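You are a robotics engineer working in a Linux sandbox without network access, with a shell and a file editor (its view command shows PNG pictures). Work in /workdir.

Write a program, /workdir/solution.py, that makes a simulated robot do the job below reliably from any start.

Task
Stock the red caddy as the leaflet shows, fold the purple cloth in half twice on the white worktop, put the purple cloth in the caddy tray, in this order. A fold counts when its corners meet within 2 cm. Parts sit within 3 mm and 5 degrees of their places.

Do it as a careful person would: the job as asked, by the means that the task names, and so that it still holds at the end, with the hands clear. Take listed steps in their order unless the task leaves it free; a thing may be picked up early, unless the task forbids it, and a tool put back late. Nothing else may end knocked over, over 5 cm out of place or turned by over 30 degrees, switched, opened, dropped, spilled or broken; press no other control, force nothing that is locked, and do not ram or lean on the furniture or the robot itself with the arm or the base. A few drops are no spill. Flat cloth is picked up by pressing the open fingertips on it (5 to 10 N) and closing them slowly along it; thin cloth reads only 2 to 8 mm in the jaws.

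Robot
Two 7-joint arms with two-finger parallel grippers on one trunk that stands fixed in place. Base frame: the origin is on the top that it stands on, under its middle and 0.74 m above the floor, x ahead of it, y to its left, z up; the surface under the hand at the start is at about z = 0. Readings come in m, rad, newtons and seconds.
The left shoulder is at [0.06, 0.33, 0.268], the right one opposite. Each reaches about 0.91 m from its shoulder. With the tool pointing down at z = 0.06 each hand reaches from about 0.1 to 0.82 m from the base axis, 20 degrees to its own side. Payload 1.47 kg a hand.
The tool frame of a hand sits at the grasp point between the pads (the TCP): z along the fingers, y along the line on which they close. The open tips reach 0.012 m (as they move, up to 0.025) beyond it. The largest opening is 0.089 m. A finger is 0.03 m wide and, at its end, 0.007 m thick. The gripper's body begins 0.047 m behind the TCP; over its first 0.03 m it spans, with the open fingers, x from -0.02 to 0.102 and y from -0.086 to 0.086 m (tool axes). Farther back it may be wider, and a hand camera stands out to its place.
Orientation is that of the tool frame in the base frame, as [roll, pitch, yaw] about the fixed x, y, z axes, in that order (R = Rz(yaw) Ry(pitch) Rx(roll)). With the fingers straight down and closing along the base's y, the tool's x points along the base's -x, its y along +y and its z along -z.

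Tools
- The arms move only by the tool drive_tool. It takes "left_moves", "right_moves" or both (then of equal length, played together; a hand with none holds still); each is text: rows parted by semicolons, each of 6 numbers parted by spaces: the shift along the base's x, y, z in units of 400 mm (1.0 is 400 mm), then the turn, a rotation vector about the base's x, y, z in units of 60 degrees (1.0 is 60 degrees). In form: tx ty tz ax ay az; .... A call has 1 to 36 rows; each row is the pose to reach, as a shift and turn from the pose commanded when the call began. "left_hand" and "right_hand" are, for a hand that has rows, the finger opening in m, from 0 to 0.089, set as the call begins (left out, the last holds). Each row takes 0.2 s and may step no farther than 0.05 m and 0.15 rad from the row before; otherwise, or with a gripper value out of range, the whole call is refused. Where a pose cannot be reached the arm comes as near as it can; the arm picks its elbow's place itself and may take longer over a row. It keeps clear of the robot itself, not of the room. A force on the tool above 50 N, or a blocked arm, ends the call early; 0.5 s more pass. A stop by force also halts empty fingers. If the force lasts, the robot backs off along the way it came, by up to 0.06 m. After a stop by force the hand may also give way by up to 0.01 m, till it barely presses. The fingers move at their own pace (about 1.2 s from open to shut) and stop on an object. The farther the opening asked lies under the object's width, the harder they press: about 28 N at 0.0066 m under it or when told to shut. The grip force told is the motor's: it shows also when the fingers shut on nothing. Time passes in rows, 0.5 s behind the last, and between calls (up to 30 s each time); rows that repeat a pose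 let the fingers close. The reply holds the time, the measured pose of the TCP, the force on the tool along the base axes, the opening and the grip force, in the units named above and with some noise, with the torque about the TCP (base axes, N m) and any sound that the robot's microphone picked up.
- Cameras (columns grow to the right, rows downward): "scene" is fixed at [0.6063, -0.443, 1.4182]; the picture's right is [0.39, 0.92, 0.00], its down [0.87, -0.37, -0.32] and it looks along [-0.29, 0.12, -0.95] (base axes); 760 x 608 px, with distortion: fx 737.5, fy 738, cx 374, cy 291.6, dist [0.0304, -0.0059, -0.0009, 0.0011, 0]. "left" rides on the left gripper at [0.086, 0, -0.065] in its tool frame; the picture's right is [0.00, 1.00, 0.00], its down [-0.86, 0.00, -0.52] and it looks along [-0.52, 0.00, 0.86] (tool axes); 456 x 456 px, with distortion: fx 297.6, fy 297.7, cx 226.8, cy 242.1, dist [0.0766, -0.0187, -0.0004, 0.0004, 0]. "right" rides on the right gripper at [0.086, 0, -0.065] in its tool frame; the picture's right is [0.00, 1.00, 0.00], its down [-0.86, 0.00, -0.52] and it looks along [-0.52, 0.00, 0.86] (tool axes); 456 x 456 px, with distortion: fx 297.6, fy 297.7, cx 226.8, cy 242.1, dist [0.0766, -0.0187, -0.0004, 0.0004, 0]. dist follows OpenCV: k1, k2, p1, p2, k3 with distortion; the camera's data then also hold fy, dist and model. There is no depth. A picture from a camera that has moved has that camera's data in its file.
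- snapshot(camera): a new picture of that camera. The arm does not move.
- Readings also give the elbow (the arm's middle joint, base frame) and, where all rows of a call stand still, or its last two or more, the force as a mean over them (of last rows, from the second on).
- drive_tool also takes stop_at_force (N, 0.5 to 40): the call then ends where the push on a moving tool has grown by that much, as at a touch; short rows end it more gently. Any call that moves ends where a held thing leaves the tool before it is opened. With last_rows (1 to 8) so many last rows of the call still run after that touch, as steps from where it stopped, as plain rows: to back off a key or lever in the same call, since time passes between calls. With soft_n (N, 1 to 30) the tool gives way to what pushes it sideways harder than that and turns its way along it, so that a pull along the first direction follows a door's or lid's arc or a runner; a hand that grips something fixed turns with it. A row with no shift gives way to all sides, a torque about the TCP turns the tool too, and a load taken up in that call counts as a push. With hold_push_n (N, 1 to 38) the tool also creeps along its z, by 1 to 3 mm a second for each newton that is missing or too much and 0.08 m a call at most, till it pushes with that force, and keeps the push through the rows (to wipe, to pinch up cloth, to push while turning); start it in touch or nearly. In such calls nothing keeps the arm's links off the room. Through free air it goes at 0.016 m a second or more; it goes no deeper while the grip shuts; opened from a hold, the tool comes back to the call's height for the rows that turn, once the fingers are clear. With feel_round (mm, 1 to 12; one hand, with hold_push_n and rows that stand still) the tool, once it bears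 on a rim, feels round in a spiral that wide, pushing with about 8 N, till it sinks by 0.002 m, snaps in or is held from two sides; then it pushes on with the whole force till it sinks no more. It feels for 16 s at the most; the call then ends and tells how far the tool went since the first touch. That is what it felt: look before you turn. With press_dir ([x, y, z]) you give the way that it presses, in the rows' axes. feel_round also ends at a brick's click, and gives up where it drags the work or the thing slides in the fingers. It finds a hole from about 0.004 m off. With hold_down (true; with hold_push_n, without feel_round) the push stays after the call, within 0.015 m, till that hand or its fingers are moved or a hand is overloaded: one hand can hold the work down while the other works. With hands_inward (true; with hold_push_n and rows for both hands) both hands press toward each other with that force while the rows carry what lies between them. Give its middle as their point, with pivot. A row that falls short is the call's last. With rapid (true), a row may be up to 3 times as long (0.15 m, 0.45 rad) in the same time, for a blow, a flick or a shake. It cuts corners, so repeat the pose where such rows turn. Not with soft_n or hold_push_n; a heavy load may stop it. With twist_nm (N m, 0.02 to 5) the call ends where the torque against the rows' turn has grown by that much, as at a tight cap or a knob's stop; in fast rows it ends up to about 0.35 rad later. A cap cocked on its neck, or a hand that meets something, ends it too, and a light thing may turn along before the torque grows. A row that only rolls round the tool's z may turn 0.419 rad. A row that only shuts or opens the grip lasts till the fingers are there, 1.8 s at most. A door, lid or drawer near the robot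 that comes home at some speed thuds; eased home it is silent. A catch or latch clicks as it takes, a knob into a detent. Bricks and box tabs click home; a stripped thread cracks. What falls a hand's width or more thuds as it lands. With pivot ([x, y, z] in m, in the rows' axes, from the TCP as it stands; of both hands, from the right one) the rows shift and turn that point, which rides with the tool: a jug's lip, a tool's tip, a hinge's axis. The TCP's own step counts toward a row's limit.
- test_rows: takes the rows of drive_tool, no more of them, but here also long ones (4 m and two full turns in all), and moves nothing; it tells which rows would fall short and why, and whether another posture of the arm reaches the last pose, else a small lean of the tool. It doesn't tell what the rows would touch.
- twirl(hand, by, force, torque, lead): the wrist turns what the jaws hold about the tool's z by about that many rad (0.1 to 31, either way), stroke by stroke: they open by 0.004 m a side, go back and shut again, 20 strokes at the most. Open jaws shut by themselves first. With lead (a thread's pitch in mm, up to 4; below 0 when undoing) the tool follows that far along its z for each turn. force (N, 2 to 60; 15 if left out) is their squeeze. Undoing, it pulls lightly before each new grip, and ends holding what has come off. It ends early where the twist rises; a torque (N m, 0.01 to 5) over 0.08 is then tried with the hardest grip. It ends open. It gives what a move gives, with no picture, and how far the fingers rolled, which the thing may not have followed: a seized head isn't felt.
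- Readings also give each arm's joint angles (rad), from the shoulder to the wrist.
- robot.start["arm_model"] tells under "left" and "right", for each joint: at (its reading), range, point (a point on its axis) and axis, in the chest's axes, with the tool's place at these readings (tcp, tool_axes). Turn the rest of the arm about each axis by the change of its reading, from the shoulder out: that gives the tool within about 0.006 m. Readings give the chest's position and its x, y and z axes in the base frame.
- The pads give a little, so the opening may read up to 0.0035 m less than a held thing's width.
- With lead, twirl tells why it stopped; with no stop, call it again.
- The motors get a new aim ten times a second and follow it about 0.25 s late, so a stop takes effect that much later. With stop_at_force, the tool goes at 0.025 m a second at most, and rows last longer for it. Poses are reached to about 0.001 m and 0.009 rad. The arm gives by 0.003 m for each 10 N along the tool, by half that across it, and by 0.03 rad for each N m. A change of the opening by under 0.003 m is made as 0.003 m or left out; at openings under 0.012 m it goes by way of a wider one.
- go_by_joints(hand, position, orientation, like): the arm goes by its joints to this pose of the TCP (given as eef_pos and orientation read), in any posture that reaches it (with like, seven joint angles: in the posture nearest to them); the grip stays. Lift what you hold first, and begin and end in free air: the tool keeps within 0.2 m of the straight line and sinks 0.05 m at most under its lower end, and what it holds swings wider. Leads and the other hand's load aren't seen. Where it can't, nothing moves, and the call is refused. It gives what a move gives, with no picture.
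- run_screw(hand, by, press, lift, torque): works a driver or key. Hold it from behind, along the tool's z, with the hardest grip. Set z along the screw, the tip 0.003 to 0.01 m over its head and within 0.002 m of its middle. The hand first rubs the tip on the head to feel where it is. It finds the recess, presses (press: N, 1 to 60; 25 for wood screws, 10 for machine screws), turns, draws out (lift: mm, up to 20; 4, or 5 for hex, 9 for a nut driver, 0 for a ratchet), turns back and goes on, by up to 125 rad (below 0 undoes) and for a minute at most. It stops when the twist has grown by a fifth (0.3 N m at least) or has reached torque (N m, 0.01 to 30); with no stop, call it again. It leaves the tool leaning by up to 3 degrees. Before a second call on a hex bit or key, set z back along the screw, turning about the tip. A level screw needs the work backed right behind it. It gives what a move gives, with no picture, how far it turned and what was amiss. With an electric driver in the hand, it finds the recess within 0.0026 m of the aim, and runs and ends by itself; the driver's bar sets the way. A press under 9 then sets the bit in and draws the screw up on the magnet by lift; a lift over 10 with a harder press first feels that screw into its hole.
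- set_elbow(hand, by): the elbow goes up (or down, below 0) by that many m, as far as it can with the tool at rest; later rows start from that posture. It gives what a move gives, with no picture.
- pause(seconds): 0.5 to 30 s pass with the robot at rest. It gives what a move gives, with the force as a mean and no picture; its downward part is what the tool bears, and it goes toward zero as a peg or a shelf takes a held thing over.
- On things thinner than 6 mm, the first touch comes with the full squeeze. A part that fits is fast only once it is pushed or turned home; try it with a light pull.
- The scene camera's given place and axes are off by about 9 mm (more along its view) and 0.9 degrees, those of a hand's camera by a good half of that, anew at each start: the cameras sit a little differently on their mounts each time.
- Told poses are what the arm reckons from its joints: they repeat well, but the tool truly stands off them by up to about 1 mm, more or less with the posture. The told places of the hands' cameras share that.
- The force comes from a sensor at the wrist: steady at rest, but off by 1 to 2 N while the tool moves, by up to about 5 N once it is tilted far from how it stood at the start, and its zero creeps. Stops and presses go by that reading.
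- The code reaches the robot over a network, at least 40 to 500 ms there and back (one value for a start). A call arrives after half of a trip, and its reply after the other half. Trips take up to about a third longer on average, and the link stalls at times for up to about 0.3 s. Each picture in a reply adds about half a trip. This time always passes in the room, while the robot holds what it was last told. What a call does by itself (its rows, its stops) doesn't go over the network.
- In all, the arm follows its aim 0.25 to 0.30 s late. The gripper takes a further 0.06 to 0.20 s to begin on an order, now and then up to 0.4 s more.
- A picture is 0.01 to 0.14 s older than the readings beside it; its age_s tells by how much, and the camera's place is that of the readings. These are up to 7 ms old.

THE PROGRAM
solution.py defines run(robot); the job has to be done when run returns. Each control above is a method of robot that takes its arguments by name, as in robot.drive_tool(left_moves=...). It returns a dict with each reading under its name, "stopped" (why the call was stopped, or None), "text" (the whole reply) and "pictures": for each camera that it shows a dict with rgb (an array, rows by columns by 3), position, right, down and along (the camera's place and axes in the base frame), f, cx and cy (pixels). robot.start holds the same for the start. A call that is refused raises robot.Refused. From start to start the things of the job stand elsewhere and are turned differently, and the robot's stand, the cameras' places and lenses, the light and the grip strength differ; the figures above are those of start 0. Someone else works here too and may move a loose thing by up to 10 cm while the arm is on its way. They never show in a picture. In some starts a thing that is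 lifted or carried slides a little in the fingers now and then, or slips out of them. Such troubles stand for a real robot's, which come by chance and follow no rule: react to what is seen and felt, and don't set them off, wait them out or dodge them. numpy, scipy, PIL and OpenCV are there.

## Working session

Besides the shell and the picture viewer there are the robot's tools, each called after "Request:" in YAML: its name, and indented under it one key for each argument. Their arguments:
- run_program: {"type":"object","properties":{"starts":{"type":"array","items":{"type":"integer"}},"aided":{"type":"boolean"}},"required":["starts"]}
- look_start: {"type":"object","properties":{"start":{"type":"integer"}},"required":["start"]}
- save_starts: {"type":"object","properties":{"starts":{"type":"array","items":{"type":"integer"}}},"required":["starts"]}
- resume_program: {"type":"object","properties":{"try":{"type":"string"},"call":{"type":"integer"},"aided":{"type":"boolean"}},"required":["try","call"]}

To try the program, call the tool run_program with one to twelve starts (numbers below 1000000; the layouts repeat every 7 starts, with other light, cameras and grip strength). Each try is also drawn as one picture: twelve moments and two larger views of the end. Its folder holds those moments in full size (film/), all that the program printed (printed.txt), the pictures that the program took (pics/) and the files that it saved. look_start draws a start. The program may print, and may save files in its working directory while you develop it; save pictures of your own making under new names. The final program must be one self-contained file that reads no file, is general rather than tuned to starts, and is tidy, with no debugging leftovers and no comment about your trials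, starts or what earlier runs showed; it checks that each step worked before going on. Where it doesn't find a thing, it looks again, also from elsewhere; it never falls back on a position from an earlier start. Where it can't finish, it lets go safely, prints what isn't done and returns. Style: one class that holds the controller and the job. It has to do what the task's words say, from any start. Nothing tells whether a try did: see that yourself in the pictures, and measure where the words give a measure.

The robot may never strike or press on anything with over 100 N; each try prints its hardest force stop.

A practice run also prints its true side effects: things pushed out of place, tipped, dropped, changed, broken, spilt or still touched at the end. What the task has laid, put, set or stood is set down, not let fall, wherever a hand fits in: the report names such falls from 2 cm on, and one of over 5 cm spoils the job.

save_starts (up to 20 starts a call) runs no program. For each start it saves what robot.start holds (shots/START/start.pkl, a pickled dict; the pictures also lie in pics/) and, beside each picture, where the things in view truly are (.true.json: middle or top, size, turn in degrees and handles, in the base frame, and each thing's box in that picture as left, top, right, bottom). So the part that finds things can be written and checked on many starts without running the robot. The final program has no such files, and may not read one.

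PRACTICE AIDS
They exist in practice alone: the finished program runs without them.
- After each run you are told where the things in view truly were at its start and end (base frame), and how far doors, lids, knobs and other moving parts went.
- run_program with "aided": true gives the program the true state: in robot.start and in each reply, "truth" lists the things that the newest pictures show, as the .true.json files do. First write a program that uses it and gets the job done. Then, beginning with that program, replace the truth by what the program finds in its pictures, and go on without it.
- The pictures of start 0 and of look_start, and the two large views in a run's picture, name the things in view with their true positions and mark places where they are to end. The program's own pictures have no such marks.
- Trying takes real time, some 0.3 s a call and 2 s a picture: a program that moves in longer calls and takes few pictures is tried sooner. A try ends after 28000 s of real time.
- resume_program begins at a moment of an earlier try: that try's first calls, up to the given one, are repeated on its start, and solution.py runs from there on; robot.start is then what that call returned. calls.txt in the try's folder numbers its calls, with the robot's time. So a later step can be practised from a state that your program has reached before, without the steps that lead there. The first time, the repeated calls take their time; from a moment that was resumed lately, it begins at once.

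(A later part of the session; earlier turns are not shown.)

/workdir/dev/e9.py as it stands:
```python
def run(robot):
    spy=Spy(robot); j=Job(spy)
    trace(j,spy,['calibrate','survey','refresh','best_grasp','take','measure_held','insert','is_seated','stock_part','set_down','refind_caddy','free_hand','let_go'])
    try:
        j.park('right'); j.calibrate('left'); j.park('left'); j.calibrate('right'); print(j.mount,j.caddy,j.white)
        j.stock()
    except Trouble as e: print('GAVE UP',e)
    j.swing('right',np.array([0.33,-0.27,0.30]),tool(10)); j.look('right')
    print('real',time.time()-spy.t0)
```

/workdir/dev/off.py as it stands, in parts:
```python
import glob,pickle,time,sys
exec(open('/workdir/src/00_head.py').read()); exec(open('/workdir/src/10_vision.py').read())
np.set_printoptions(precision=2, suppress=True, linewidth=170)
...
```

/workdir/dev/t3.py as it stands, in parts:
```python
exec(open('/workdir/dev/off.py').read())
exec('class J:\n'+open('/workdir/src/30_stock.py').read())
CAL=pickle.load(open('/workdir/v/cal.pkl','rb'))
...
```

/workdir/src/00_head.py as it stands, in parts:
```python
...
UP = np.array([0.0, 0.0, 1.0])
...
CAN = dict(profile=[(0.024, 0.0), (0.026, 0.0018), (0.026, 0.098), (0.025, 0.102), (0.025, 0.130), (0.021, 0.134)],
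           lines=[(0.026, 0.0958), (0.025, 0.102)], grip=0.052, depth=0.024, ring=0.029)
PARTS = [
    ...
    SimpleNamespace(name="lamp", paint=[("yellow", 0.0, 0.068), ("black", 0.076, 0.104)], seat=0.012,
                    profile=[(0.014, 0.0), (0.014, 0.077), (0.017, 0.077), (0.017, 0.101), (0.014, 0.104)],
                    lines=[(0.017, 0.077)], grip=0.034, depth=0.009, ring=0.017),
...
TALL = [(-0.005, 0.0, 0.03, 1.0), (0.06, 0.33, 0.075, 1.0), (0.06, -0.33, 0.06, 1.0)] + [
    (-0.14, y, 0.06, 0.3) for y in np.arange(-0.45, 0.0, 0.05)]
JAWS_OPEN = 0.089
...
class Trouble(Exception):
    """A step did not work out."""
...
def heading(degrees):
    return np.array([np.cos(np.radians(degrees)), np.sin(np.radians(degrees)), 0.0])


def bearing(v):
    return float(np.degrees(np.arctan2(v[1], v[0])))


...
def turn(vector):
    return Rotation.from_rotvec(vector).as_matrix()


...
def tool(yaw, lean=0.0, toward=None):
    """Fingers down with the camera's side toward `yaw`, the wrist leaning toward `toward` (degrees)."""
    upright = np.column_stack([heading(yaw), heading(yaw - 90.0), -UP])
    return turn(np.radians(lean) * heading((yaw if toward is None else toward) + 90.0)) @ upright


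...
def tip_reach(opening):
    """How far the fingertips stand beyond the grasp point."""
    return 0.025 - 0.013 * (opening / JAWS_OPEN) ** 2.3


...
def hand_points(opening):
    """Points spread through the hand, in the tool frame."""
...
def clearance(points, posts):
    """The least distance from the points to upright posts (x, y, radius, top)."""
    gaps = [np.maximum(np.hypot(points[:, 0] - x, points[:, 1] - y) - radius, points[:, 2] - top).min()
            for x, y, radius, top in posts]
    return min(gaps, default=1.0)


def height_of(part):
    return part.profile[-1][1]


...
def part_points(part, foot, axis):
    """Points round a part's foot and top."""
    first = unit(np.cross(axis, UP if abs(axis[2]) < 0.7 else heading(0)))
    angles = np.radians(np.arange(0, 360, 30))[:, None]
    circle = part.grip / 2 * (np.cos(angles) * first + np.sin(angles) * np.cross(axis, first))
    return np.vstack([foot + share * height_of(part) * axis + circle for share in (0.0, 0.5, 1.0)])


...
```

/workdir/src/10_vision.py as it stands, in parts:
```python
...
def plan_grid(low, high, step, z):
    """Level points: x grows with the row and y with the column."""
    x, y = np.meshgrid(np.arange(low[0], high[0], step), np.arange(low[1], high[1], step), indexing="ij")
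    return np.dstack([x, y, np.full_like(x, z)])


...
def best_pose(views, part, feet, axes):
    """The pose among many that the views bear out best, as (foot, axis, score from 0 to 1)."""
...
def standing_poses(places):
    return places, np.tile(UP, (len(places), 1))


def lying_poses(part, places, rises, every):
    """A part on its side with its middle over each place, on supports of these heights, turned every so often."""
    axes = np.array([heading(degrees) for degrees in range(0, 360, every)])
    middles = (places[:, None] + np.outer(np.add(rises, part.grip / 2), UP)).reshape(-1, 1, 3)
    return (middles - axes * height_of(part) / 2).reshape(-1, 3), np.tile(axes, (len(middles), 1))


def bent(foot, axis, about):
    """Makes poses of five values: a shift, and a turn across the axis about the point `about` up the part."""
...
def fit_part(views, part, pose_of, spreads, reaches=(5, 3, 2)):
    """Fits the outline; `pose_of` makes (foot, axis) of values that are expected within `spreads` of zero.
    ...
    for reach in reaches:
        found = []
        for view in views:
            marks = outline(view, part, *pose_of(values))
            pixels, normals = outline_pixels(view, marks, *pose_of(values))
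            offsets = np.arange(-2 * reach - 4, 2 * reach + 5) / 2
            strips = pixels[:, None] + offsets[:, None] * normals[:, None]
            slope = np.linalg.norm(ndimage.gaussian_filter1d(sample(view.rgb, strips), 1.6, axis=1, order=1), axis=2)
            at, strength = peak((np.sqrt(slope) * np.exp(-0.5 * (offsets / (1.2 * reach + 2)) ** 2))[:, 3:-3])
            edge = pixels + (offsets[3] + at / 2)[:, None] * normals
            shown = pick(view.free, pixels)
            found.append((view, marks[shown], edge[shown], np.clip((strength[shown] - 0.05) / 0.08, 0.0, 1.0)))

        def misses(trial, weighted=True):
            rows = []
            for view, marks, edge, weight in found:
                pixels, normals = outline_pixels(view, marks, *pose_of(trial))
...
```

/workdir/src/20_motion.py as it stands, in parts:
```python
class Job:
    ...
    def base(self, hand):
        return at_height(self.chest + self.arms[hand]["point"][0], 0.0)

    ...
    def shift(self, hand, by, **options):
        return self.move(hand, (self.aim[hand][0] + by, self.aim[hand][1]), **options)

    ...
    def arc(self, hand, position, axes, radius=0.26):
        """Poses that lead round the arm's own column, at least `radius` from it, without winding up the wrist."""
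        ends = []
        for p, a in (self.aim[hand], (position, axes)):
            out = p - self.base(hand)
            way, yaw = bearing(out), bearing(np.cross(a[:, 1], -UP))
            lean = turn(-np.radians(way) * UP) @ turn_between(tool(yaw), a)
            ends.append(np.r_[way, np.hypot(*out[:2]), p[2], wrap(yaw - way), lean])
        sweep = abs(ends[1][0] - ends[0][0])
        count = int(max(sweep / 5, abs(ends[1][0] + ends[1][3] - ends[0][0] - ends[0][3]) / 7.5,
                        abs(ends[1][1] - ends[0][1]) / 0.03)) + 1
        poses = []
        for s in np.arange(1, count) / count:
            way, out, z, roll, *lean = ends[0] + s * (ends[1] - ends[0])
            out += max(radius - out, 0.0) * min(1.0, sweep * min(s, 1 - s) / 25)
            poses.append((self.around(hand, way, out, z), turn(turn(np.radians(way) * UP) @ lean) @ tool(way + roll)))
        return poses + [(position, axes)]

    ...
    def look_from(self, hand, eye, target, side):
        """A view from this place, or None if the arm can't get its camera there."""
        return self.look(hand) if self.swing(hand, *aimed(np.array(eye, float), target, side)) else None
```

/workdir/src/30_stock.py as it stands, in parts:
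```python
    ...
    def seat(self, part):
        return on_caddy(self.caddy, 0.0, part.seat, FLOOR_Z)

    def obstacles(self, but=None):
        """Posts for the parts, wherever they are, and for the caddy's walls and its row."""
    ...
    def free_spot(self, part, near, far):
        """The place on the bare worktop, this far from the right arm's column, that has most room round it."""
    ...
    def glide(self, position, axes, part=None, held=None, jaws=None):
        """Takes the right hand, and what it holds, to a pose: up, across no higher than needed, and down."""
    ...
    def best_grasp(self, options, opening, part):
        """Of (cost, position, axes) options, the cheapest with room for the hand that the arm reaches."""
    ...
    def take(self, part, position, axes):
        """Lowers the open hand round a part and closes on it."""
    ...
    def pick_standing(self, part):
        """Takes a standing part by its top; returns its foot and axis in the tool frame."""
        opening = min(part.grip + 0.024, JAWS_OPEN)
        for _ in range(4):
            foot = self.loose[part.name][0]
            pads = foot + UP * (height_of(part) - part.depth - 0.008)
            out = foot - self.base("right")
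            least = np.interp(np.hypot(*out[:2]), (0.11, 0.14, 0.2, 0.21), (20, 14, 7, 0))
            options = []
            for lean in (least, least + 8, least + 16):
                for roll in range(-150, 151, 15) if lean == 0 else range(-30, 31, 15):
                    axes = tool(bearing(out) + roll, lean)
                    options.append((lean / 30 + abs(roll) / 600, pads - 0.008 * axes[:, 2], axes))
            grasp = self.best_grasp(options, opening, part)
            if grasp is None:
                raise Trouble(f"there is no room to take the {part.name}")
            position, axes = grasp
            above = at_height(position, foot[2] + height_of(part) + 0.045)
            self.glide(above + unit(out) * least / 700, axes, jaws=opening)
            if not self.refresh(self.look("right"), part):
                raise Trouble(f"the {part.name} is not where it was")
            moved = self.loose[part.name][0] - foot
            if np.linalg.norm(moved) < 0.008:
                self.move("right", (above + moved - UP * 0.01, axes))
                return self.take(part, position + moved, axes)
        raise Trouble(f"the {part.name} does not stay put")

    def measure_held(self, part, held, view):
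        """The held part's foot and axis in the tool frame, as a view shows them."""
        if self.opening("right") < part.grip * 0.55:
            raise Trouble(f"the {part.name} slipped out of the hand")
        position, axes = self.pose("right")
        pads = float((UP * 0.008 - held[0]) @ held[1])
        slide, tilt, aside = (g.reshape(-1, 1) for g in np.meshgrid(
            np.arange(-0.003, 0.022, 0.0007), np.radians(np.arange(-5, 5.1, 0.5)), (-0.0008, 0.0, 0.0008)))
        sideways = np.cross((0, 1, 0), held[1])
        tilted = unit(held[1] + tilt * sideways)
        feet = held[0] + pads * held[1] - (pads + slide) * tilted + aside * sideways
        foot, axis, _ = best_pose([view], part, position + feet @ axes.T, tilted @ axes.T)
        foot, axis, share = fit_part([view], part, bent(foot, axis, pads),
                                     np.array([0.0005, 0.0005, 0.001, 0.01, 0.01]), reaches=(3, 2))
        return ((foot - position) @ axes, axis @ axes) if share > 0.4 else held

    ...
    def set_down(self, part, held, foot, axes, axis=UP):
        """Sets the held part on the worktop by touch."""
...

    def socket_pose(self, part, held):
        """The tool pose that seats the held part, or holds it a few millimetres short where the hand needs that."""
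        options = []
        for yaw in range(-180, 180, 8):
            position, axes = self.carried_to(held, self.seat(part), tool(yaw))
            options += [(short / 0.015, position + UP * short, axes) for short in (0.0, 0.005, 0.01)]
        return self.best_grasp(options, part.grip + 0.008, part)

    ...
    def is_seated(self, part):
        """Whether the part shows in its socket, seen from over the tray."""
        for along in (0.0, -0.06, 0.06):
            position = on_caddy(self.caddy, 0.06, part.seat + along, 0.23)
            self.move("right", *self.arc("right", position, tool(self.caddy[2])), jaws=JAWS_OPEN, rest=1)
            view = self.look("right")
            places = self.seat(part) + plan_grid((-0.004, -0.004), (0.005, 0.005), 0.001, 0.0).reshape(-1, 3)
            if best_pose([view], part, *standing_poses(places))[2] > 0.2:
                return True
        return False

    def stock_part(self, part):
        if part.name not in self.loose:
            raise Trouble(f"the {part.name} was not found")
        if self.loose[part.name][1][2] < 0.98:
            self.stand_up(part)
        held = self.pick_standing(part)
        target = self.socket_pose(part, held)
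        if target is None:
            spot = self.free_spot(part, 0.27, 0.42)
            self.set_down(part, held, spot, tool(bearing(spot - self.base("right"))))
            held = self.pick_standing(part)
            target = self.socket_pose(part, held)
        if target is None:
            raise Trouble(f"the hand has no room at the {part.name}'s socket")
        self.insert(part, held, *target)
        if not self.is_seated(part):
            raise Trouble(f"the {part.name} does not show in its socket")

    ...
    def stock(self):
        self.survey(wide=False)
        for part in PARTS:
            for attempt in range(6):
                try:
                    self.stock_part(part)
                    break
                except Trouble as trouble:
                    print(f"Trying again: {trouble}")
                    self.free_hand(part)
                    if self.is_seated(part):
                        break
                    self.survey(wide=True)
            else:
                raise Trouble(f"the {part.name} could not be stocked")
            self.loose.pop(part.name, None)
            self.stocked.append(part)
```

View /workdir/v/a.png

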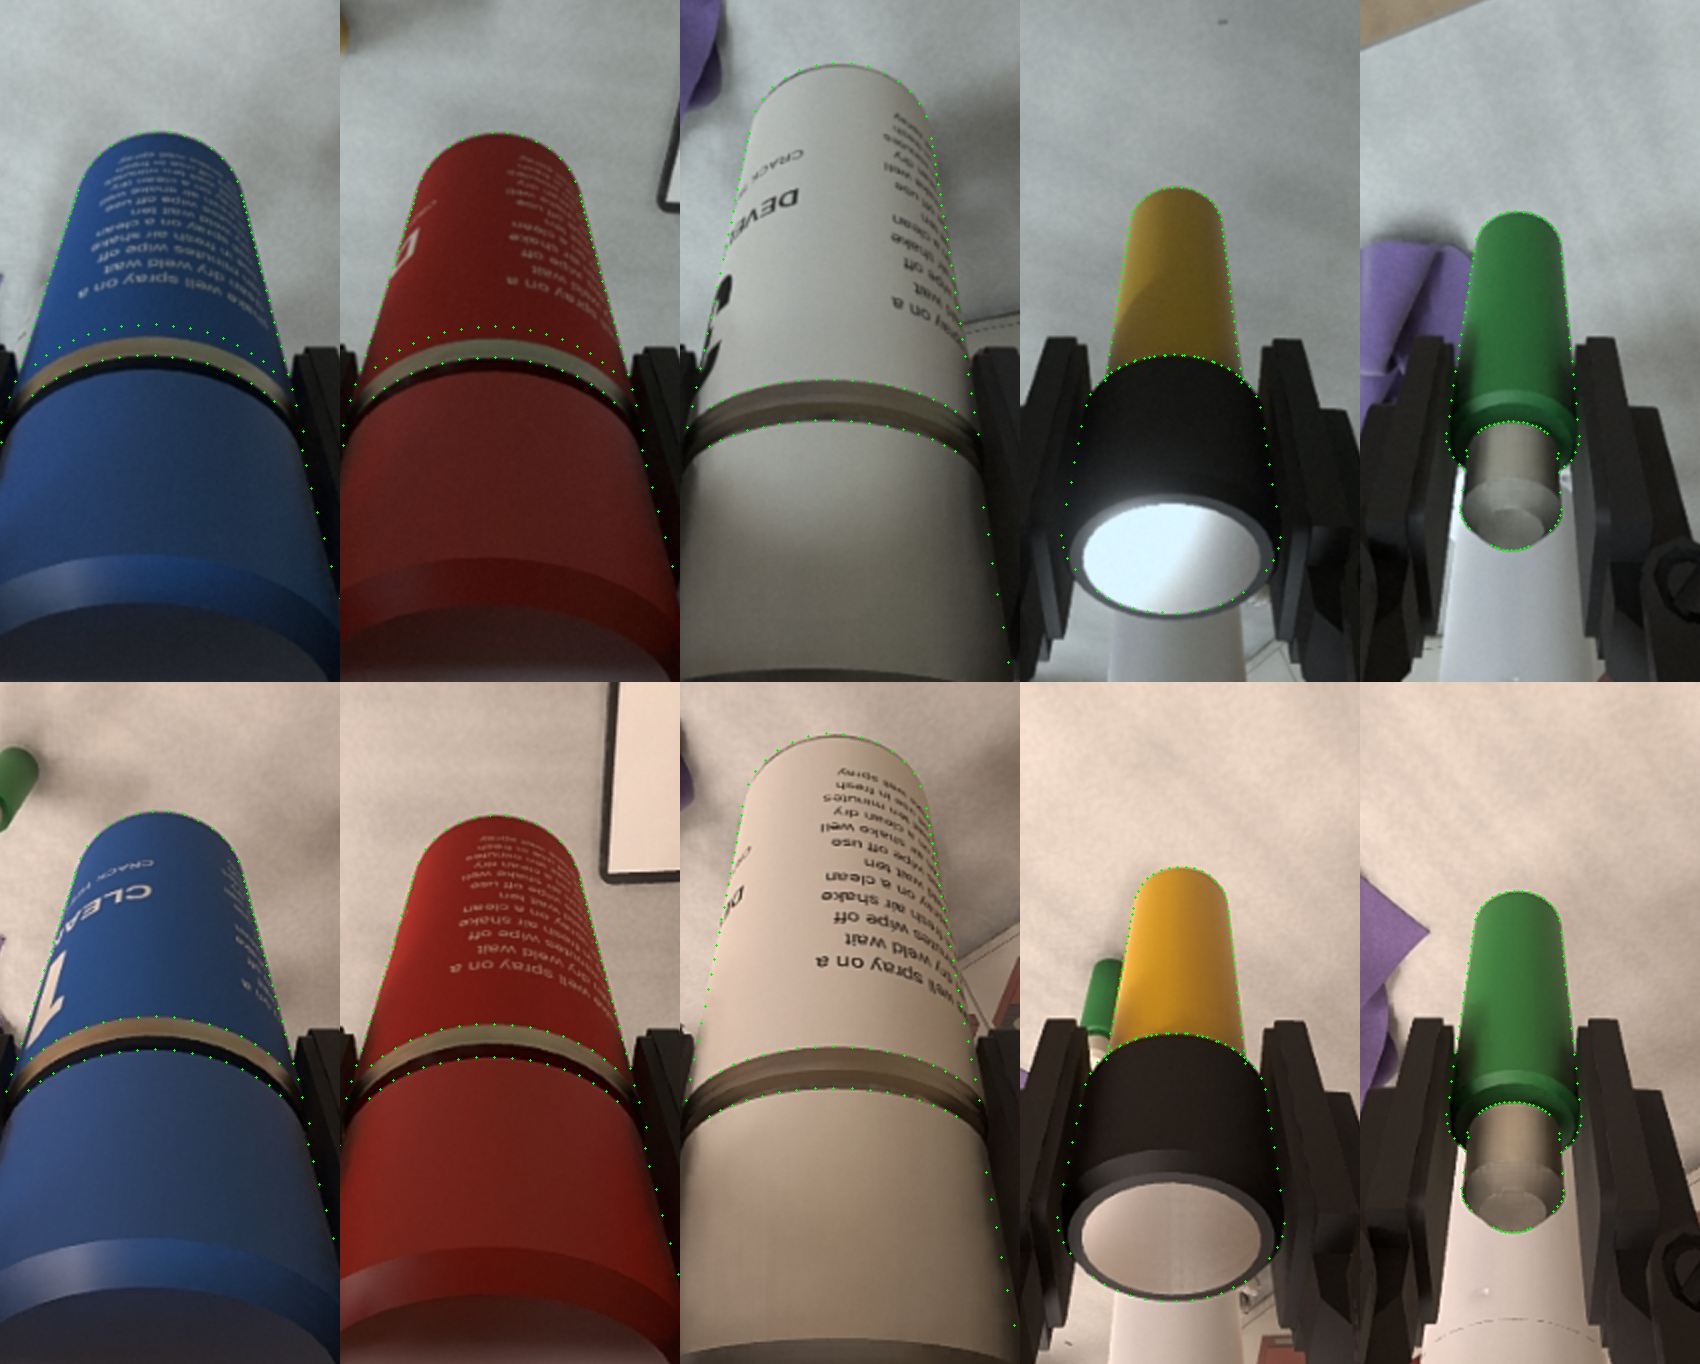

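```bash
cd /workdir; python3 - <<'EOF'
s=open('src/00_head.py').read()
s=s.replace("lines=[(0.026, 0.0958), (0.025, 0.102)]","lines=[(0.026, 0.0958), (0.026, 0.0995), (0.025, 0.102)]").replace("(0.014, 0.0), (0.014, 0.077)","(0.0138, 0.0), (0.0138, 0.077)")
open('src/00_head.py','w').write(s)
s=open('src/10_vision.py').read()
s=s.replace("(1.2 * reach + 2)","(0.8 * reach + 0.5)")
open('src/10_vision.py','w').write(s)
s=open('src/20_motion.py').read()
s=s.replace("abs(ends[1][1] - ends[0][1]) / 0.03)) + 1","abs(ends[1][1] - ends[0][1]) / 0.03, np.linalg.norm(ends[1][4:] - ends[0][4:]) / 0.13)) + 1")
open('src/20_motion.py','w').write(s)
s=open('src/30_stock.py').read()
s=s.replace("np.arange(-0.003, 0.022, 0.0007)","np.arange(-0.004, 0.02, 0.0007)")
s=s.replace('''            if best_pose([view], part, *standing_poses(places))[2] > 0.2:
                return True
''','''            foot, _, score = best_pose([view], part, *standing_poses(places))
            foot, axis, _ = fit_part([view], part, bent(foot, UP, 0.0), np.array([0.002, 0.002, 0.002, 0.03, 0.03]))
            if score > 0.3 and axis[2] > 0.996 and np.linalg.norm(foot - self.seat(part)) < 0.006:
                return True
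''')
s=s.replace('''    def socket_pose(''','''    def measure_lying(self, part):
        """Looks at a fallen part from close by and from several sides; returns its foot and axis."""
        foot, axis = self.loose[part.name]
        middle = foot + axis * height_of(part) / 2
        out = middle - self.base("right")
        ahead = np.interp(np.hypot(*out[:2]), (0.12, 0.3), (0.22, 0.12))
        views = [self.look_from("right", middle + ahead * heading(side) + UP * 0.26, middle, side)
                 for side in bearing(out) + np.array([-45, 0, 45])]
        views = [view for view in views if view is not None]
        places = plan_grid(middle[:2] - 0.04, middle[:2] + 0.04, 0.002, 0.0).reshape(-1, 3)
        foot, axis, score = best_pose(views, part, *lying_poses(part, places, np.arange(0, 0.045, 0.004), 6))
        if score < 0.2:
            raise Trouble(f"the fallen {part.name} is not where it was")
        fits = [fit_part(views, part, bent(end, way, height_of(part) / 2), np.array([0.005, 0.005, 0.005, 0.1, 0.1]))
                for end, way in ((foot, axis), (foot + axis * height_of(part), -axis))]
        self.loose[part.name] = max(fits, key=lambda fit: best_pose(views, part, fit[0][None], fit[1][None])[2])[:2]
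        return self.loose[part.name]

    def pick_lying(self, part, height, turns):
        """Takes a fallen part this far from its foot, in one of the ways (yaw from its axis, lean, roll), or None."""
        foot, axis = self.loose[part.name]
        opening, spot = min(part.grip + 0.018, JAWS_OPEN), foot + axis * height
        level = turn(np.cross(heading(bearing(axis)), axis))
        options = []
        for yaw, lean, roll in turns:
            axes = turn(axis * np.radians(roll)) @ level @ tool(bearing(axis) + yaw, lean)
            lowest = min((hand_points(width) @ axes.T)[:, 2].min() for width in (opening, part.grip))
            options.append((abs(roll) / 30, spot + UP * max(0.003 - part.grip / 2 - lowest, 0.0), axes))
        grasp = self.best_grasp(options, opening, part)
        if grasp is None:
            return None
        self.glide(grasp[0] + UP * (part.grip + 0.015), grasp[1], jaws=opening)
        return self.take(part, *grasp)

    def stand_up(self, part):
        """Stands a fallen part on the worktop; where it lies awkwardly, it is first laid out in the open."""
        for _ in range(4):
            axis = self.measure_lying(part)[1]
            spot = self.free_spot(part, 0.36, 0.46)
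            way = bearing(spot - self.base("right"))
            held = self.pick_lying(part, height_of(part) - max(part.depth, 0.025), [(180, -45, 0), (180, -36, 0)])
            if held is not None:
                return self.set_down(part, held, spot, tool(way, 45))
            held = self.pick_lying(part, height_of(part) / 2, [
                (yaw, lean, roll) for lean in (0, 15, -15) for yaw in (0, 180) for roll in (0, 12, -12)])
            if held is None:
                self.roll_free(part)
                continue
            camera_at_top = held[1][0] > 0
            axis = heading(way + (150 if camera_at_top else 180))
            self.set_down(part, held, spot + UP * part.grip / 2 - axis * height_of(part) / 2,
                          tool(way + 150 * camera_at_top), axis)
        raise Trouble(f"the fallen {part.name} could not be stood up")

    def roll_free(self, part):
        """Rolls a fallen part away from what it lies against, with the shut fingers on its back."""
        foot, axis = self.loose[part.name]
        middle = foot + axis * height_of(part) / 2
        posts, side = self.obstacles(but=part) + TALL, heading(bearing(axis) + 90)
        side = max(side, -side, key=lambda s: clearance(part_points(part, foot + 0.04 * s, axis), posts))
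        top = middle + UP * (part.grip / 2 + tip_reach(0.0)) + side * 0.008
        grasp = self.best_grasp([(0.0, top + UP * rise, tool(bearing(side) + yaw))
                                 for yaw in (0, 180) for rise in (0.0, 0.004)], 0.0, part)
        if grasp is None:
            raise Trouble(f"there is no room to get at the fallen {part.name}")
        self.glide(top + UP * 0.02, grasp[1], jaws=0.001)
        self.shift("right", -UP * 0.028, step=0.004, stop_at_force=2)
        self.shift("right", side * 0.04, step=0.002, hold_push_n=4, rest=3)
        self.shift("right", UP * 0.05, step=0.01)
        self.loose[part.name] = (foot + side * 0.02, axis)

    def socket_pose(''')
s=s.replace('''        if self.loose[part.name][1][2] < 0.98:
            self.stand_up(part)
''','''        if self.loose[part.name][1][2] < 0.98:
            self.stand_up(part)
''')
s=s.replace("for attempt in range(6):\n                try:","for _ in range(4):\n                try:")
open('src/30_stock.py','w').write(s)
s=open('dev/e9.py').read()
s=s.replace("'let_go']","'let_go','measure_lying','pick_lying','roll_free']").replace("'best_grasp',","")
open('dev/e9.py','w').write(s)
EOF
TAG=lifted python3 dev/t3.py | tail -6; python3 dev/t3.py | grep -v "^.. [34] " | head -12
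```

```text
33 3 [-2.55  0.56  0.66] 0.36658779349018916 0
0 [ 0.19  0.47 -1.19  0.16 -0.02  0.45  0.  ] [0.65 0.78 0.52 0.22 0.14 0.81 0.  ] [1.19 1.67 2.27 0.64 0.36 1.51 0.  ]
1 [ 0.53  0.08 -1.07  0.17  0.01  0.02  0.  ] [0.69 0.7  0.5  0.09 0.14 0.71 0.  ] [1.94 1.41 1.93 0.37 0.39 1.16 0.  ]
2 [ 0.09  0.09 -0.02  0.45  0.01  0.16  0.  ] [0.89 0.75 0.84 0.42 0.19 0.53 0.  ] [1.59 1.44 1.74 1.25 0.42 1.13 0.  ]
3 [-1.18  0.2   1.41  0.41  0.14  0.21  0.  ] [0.91 0.8  1.   0.42 0.35 0.65 0.  ] [2.55 1.73 2.64 0.96 0.68 1.13 0.  ]
4 [-0.75  0.2   0.09  0.11  0.24  0.21  0.  ] [0.75 0.83 0.34 0.28 0.51 0.74 0.  ] [2.28 1.64 0.79 0.58 1.41 1.54 0.  ]
23 1 [-0.14  1.1  -3.03] 1.1925014685576465 1
31 1 [ 0.49 -0.4   4.63] 6.0195790685165145 1
0 [ 0.18  0.53 -1.07  0.22 -0.01  0.42  0.  ] [0.74 0.68 0.57 0.27 0.15 0.61 0.  ] [1.56 1.86 1.96 0.59 0.41 1.21 0.  ]
1 [ 0.11  0.14 -1.08  0.46 -0.05  0.09  0.  ] [0.84 0.58 1.67 1.19 0.16 0.57 0.  ] [1.79 1.13 4.63 5.02 0.3  1.12 0.  ]
3 [-1.51  0.06  0.03  1.87  0.02 -0.1   0.  ] [2.14 0.58 1.14 1.24 0.48 0.47 0.  ] [5.12 1.24 2.65 3.92 1.04 0.94 0.  ]
4 [-1.84 -0.02 -1.53  3.01  0.28 -0.17  0.25] [1.22 0.63 1.67 2.01 0.54 0.47 0.43] [5.11 1.35 5.05 5.11 1.54 1.03 1.  ]
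2 [-0.22  0.55 -1.26  0.25 -0.05  0.36  0.  ] [0.96 0.7  0.46 0.37 0.32 0.52 0.  ] [2.14 1.7  2.06 0.74 0.9  1.13 0.  ]
```

```bash
cd /workdir && ls && wc -l src/* dev/*.py && cat mk.sh && cat src/00_head.py
```

```text
dev
mk.sh
pics
runs
shots
show.sh
solution.py
src
start0
v
  156 src/00_head.py
  353 src/10_vision.py
  156 src/20_motion.py
  410 src/30_stock.py
   61 dev/base0.py
   26 dev/cam.py
   21 dev/colstat.py
   57 dev/dbg.py
   22 dev/e1.py
   23 dev/e2.py
   35 dev/e3.py
   22 dev/e4.py
   12 dev/e5.py
   17 dev/e6.py
   18 dev/e7.py
   65 dev/e8.py
    9 dev/e9.py
    8 dev/held.py
   65 dev/kin.py
    1 dev/model.py
   11 dev/mont.py
   13 dev/off.py
   10 dev/t1.py
   22 dev/t2.py
   22 dev/t3.py
   18 dev/t4.py
   18 dev/t5.py
   23 dev/tops.py
 1674 total
#!/bin/bash
cat "$@" > /workdir/solution.py
"""Stocks the caddy, folds the cloth in half twice and lays it in the caddy's tray."""
from types import SimpleNamespace

import cv2
import numpy as np
from scipy import ndimage
from scipy.optimize import least_squares
from scipy.spatial.transform import Rotation

HANDS = ("left", "right")
UP = np.array([0.0, 0.0, 1.0])

# The kit in the leaflet's order. `profile` is a part's outline as (radius, height) from foot to top, `lines`
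# the circles that show on it, `paint` its colours as (colour, from, to), `grip` its width in the jaws, `depth`
# how far under its top it is taken, `seat` its socket's place along the caddy's row, `ring` that socket's rim.
CAN = dict(profile=[(0.024, 0.0), (0.026, 0.0018), (0.026, 0.098), (0.025, 0.102), (0.025, 0.130), (0.021, 0.134)],
           lines=[(0.026, 0.0958), (0.026, 0.0995), (0.025, 0.102)], grip=0.052, depth=0.024, ring=0.029)
PARTS = [
    SimpleNamespace(name="cleaner can", paint=[("blue", 0.0, 0.094), ("blue", 0.1, 0.13)], seat=-0.0985, **CAN),
    SimpleNamespace(name="dye can", paint=[("red", 0.0, 0.094), ("red", 0.1, 0.13)], seat=-0.0375, **CAN),
    SimpleNamespace(name="developer can", paint=[("white", 0.0, 0.094), ("white", 0.1, 0.13)], seat=0.0615, **CAN),
    SimpleNamespace(name="lamp", paint=[("yellow", 0.0, 0.068), ("black", 0.076, 0.104)], seat=0.012,
                    profile=[(0.0138, 0.0), (0.0138, 0.077), (0.017, 0.077), (0.017, 0.101), (0.014, 0.104)],
                    lines=[(0.017, 0.077)], grip=0.034, depth=0.009, ring=0.017),
    SimpleNamespace(name="crayon", paint=[("green", 0.0, 0.068), ("white", 0.072, 0.086)], seat=0.1095,
                    profile=[(0.012, 0.0), (0.012, 0.0675), (0.009, 0.071), (0.008, 0.071), (0.008, 0.082), (0.004, 0.086)],
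                    lines=[(0.008, 0.071)], grip=0.024, depth=0.005, ring=0.015),
]
HUES = {"red": (-22, 16, 0.35), "yellow": (28, 64, 0.45), "green": (85, 170, 0.25),
        "blue": (190, 236, 0.3), "purple": (243, 305, 0.16)}    # from hue, to hue, least saturation
RIM_Z = 0.0415          # the sockets' rims, above the worktop
FLOOR_Z = 0.004         # the floor of the sockets and of the tray
TRAY = (0.039, 0.257, -0.130, 0.130)    # the tray in the caddy's own axes, from the middle of the row
# Upright posts (x, y, radius, top) that the hand keeps off: the mast's bracket, and what stands taller.
BRACKET = (0.045, 0.0, 0.03, 0.104)
TALL = [(-0.005, 0.0, 0.03, 1.0), (0.06, 0.33, 0.075, 1.0), (0.06, -0.33, 0.06, 1.0)] + [
    (-0.14, y, 0.06, 0.3) for y in np.arange(-0.45, 0.0, 0.05)]
JAWS_OPEN = 0.089
CAMERA_AT = np.array([0.086, 0.0, -0.065])                                       # in the tool frame
CAMERA_AXES = np.array([[0, 1, 0], [-0.8556, 0, -0.5177], [-0.5177, 0, 0.8556]])  # right, down, along


class Trouble(Exception):
    """A step did not work out."""


# ---------------------------------------------------------------- geometry

def unit(v):
    v = np.asarray(v, float)
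    return v / np.maximum(np.linalg.norm(v, axis=-1, keepdims=True), 1e-12)


def heading(degrees):
    return np.array([np.cos(np.radians(degrees)), np.sin(np.radians(degrees)), 0.0])


def bearing(v):
    return float(np.degrees(np.arctan2(v[1], v[0])))


def wrap(degrees):
    return (degrees + 180.0) % 360.0 - 180.0


def at_height(p, z):
    return np.array([p[0], p[1], z], float)


def turn(vector):
    return Rotation.from_rotvec(vector).as_matrix()


def turn_between(axes, target):
    return Rotation.from_matrix(target @ axes.T).as_rotvec()


def tool(yaw, lean=0.0, toward=None):
    """Fingers down with the camera's side toward `yaw`, the wrist leaning toward `toward` (degrees)."""
    upright = np.column_stack([heading(yaw), heading(yaw - 90.0), -UP])
    return turn(np.radians(lean) * heading((yaw if toward is None else toward) + 90.0)) @ upright


def aimed(eye, target, side):
    """The tool pose that has its camera at `eye`, looking at `target`, the picture's top toward `side`."""
    along = unit(np.asarray(target, float) - eye)
    right = unit(np.cross(along, heading(side)))
    axes = Rotation.from_matrix(np.column_stack([right, np.cross(along, right), along]) @ CAMERA_AXES).as_matrix()
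    return eye - axes @ CAMERA_AT, axes


def tip_reach(opening):
    """How far the fingertips stand beyond the grasp point."""
    return 0.025 - 0.013 * (opening / JAWS_OPEN) ** 2.3


def hand_boxes(opening):
    """The hand as boxes (low corner, high corner) in the tool frame; the first six are the fingers."""
    half, tip = opening / 2, tip_reach(opening)
    finger = [((-0.016, half, tip - 0.02), (0.016, half + 0.009, tip)),
              ((-0.016, half, tip - 0.044), (0.016, half + 0.014, tip - 0.02)),
              ((-0.018, half, -0.06), (0.018, half + 0.04, tip - 0.044))]
    other = [((a[0], -b[1], a[2]), (b[0], -a[1], b[2])) for a, b in finger]
    body = [((-0.025, -0.052, -0.17), (0.036, 0.052, -0.047)),
            ((-0.06, -0.03, -0.12), (-0.025, 0.03, -0.085)),
            ((0.036, -0.02, -0.12), (0.112, 0.02, -0.062))]
    return np.array(finger + other + body)


def hand_points(opening):
    """Points spread through the hand, in the tool frame."""
    points = []
    for low, high in hand_boxes(opening):
        ticks = [np.linspace(a, b, int((b - a) / step) + 2) for a, b, step in zip(low, high, (0.006, 0.006, 0.015))]
        points.append(np.stack(np.meshgrid(*ticks), -1).reshape(-1, 3))
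    return np.vstack(points)


def clearance(points, posts):
    """The least distance from the points to upright posts (x, y, radius, top)."""
    gaps = [np.maximum(np.hypot(points[:, 0] - x, points[:, 1] - y) - radius, points[:, 2] - top).min()
            for x, y, radius, top in posts]
    return min(gaps, default=1.0)


def height_of(part):
    return part.profile[-1][1]


def radius_at(part, height):
    radii, heights = np.transpose(part.profile)
    return np.interp(height, heights, radii, left=0.0, right=0.0)


def posts_of(part, foot, axis=UP):
    """Upright posts that together cover a part."""
    if axis[2] > 0.98:
        return [(foot[0], foot[1], radius, foot[2] + top) for radius, top in part.profile[1:]]
    middles = foot + np.outer(np.linspace(0.1, 0.9, 6) * height_of(part), axis)
    return [(x, y, part.grip * 0.6, z + part.grip / 2) for x, y, z in middles]


def part_points(part, foot, axis):
    """Points round a part's foot and top."""
    first = unit(np.cross(axis, UP if abs(axis[2]) < 0.7 else heading(0)))
    angles = np.radians(np.arange(0, 360, 30))[:, None]
    circle = part.grip / 2 * (np.cos(angles) * first + np.sin(angles) * np.cross(axis, first))
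    return np.vstack([foot + share * height_of(part) * axis + circle for share in (0.0, 0.5, 1.0)])


def on_caddy(caddy, across, along, z):
    """A point given in the caddy's own axes; `caddy` is (x, y, yaw) of the middle of its row."""
    return at_height(caddy, z) + np.multiply.outer(across, heading(caddy[2])) \
        + np.multiply.outer(along, heading(caddy[2] + 90.0))
```

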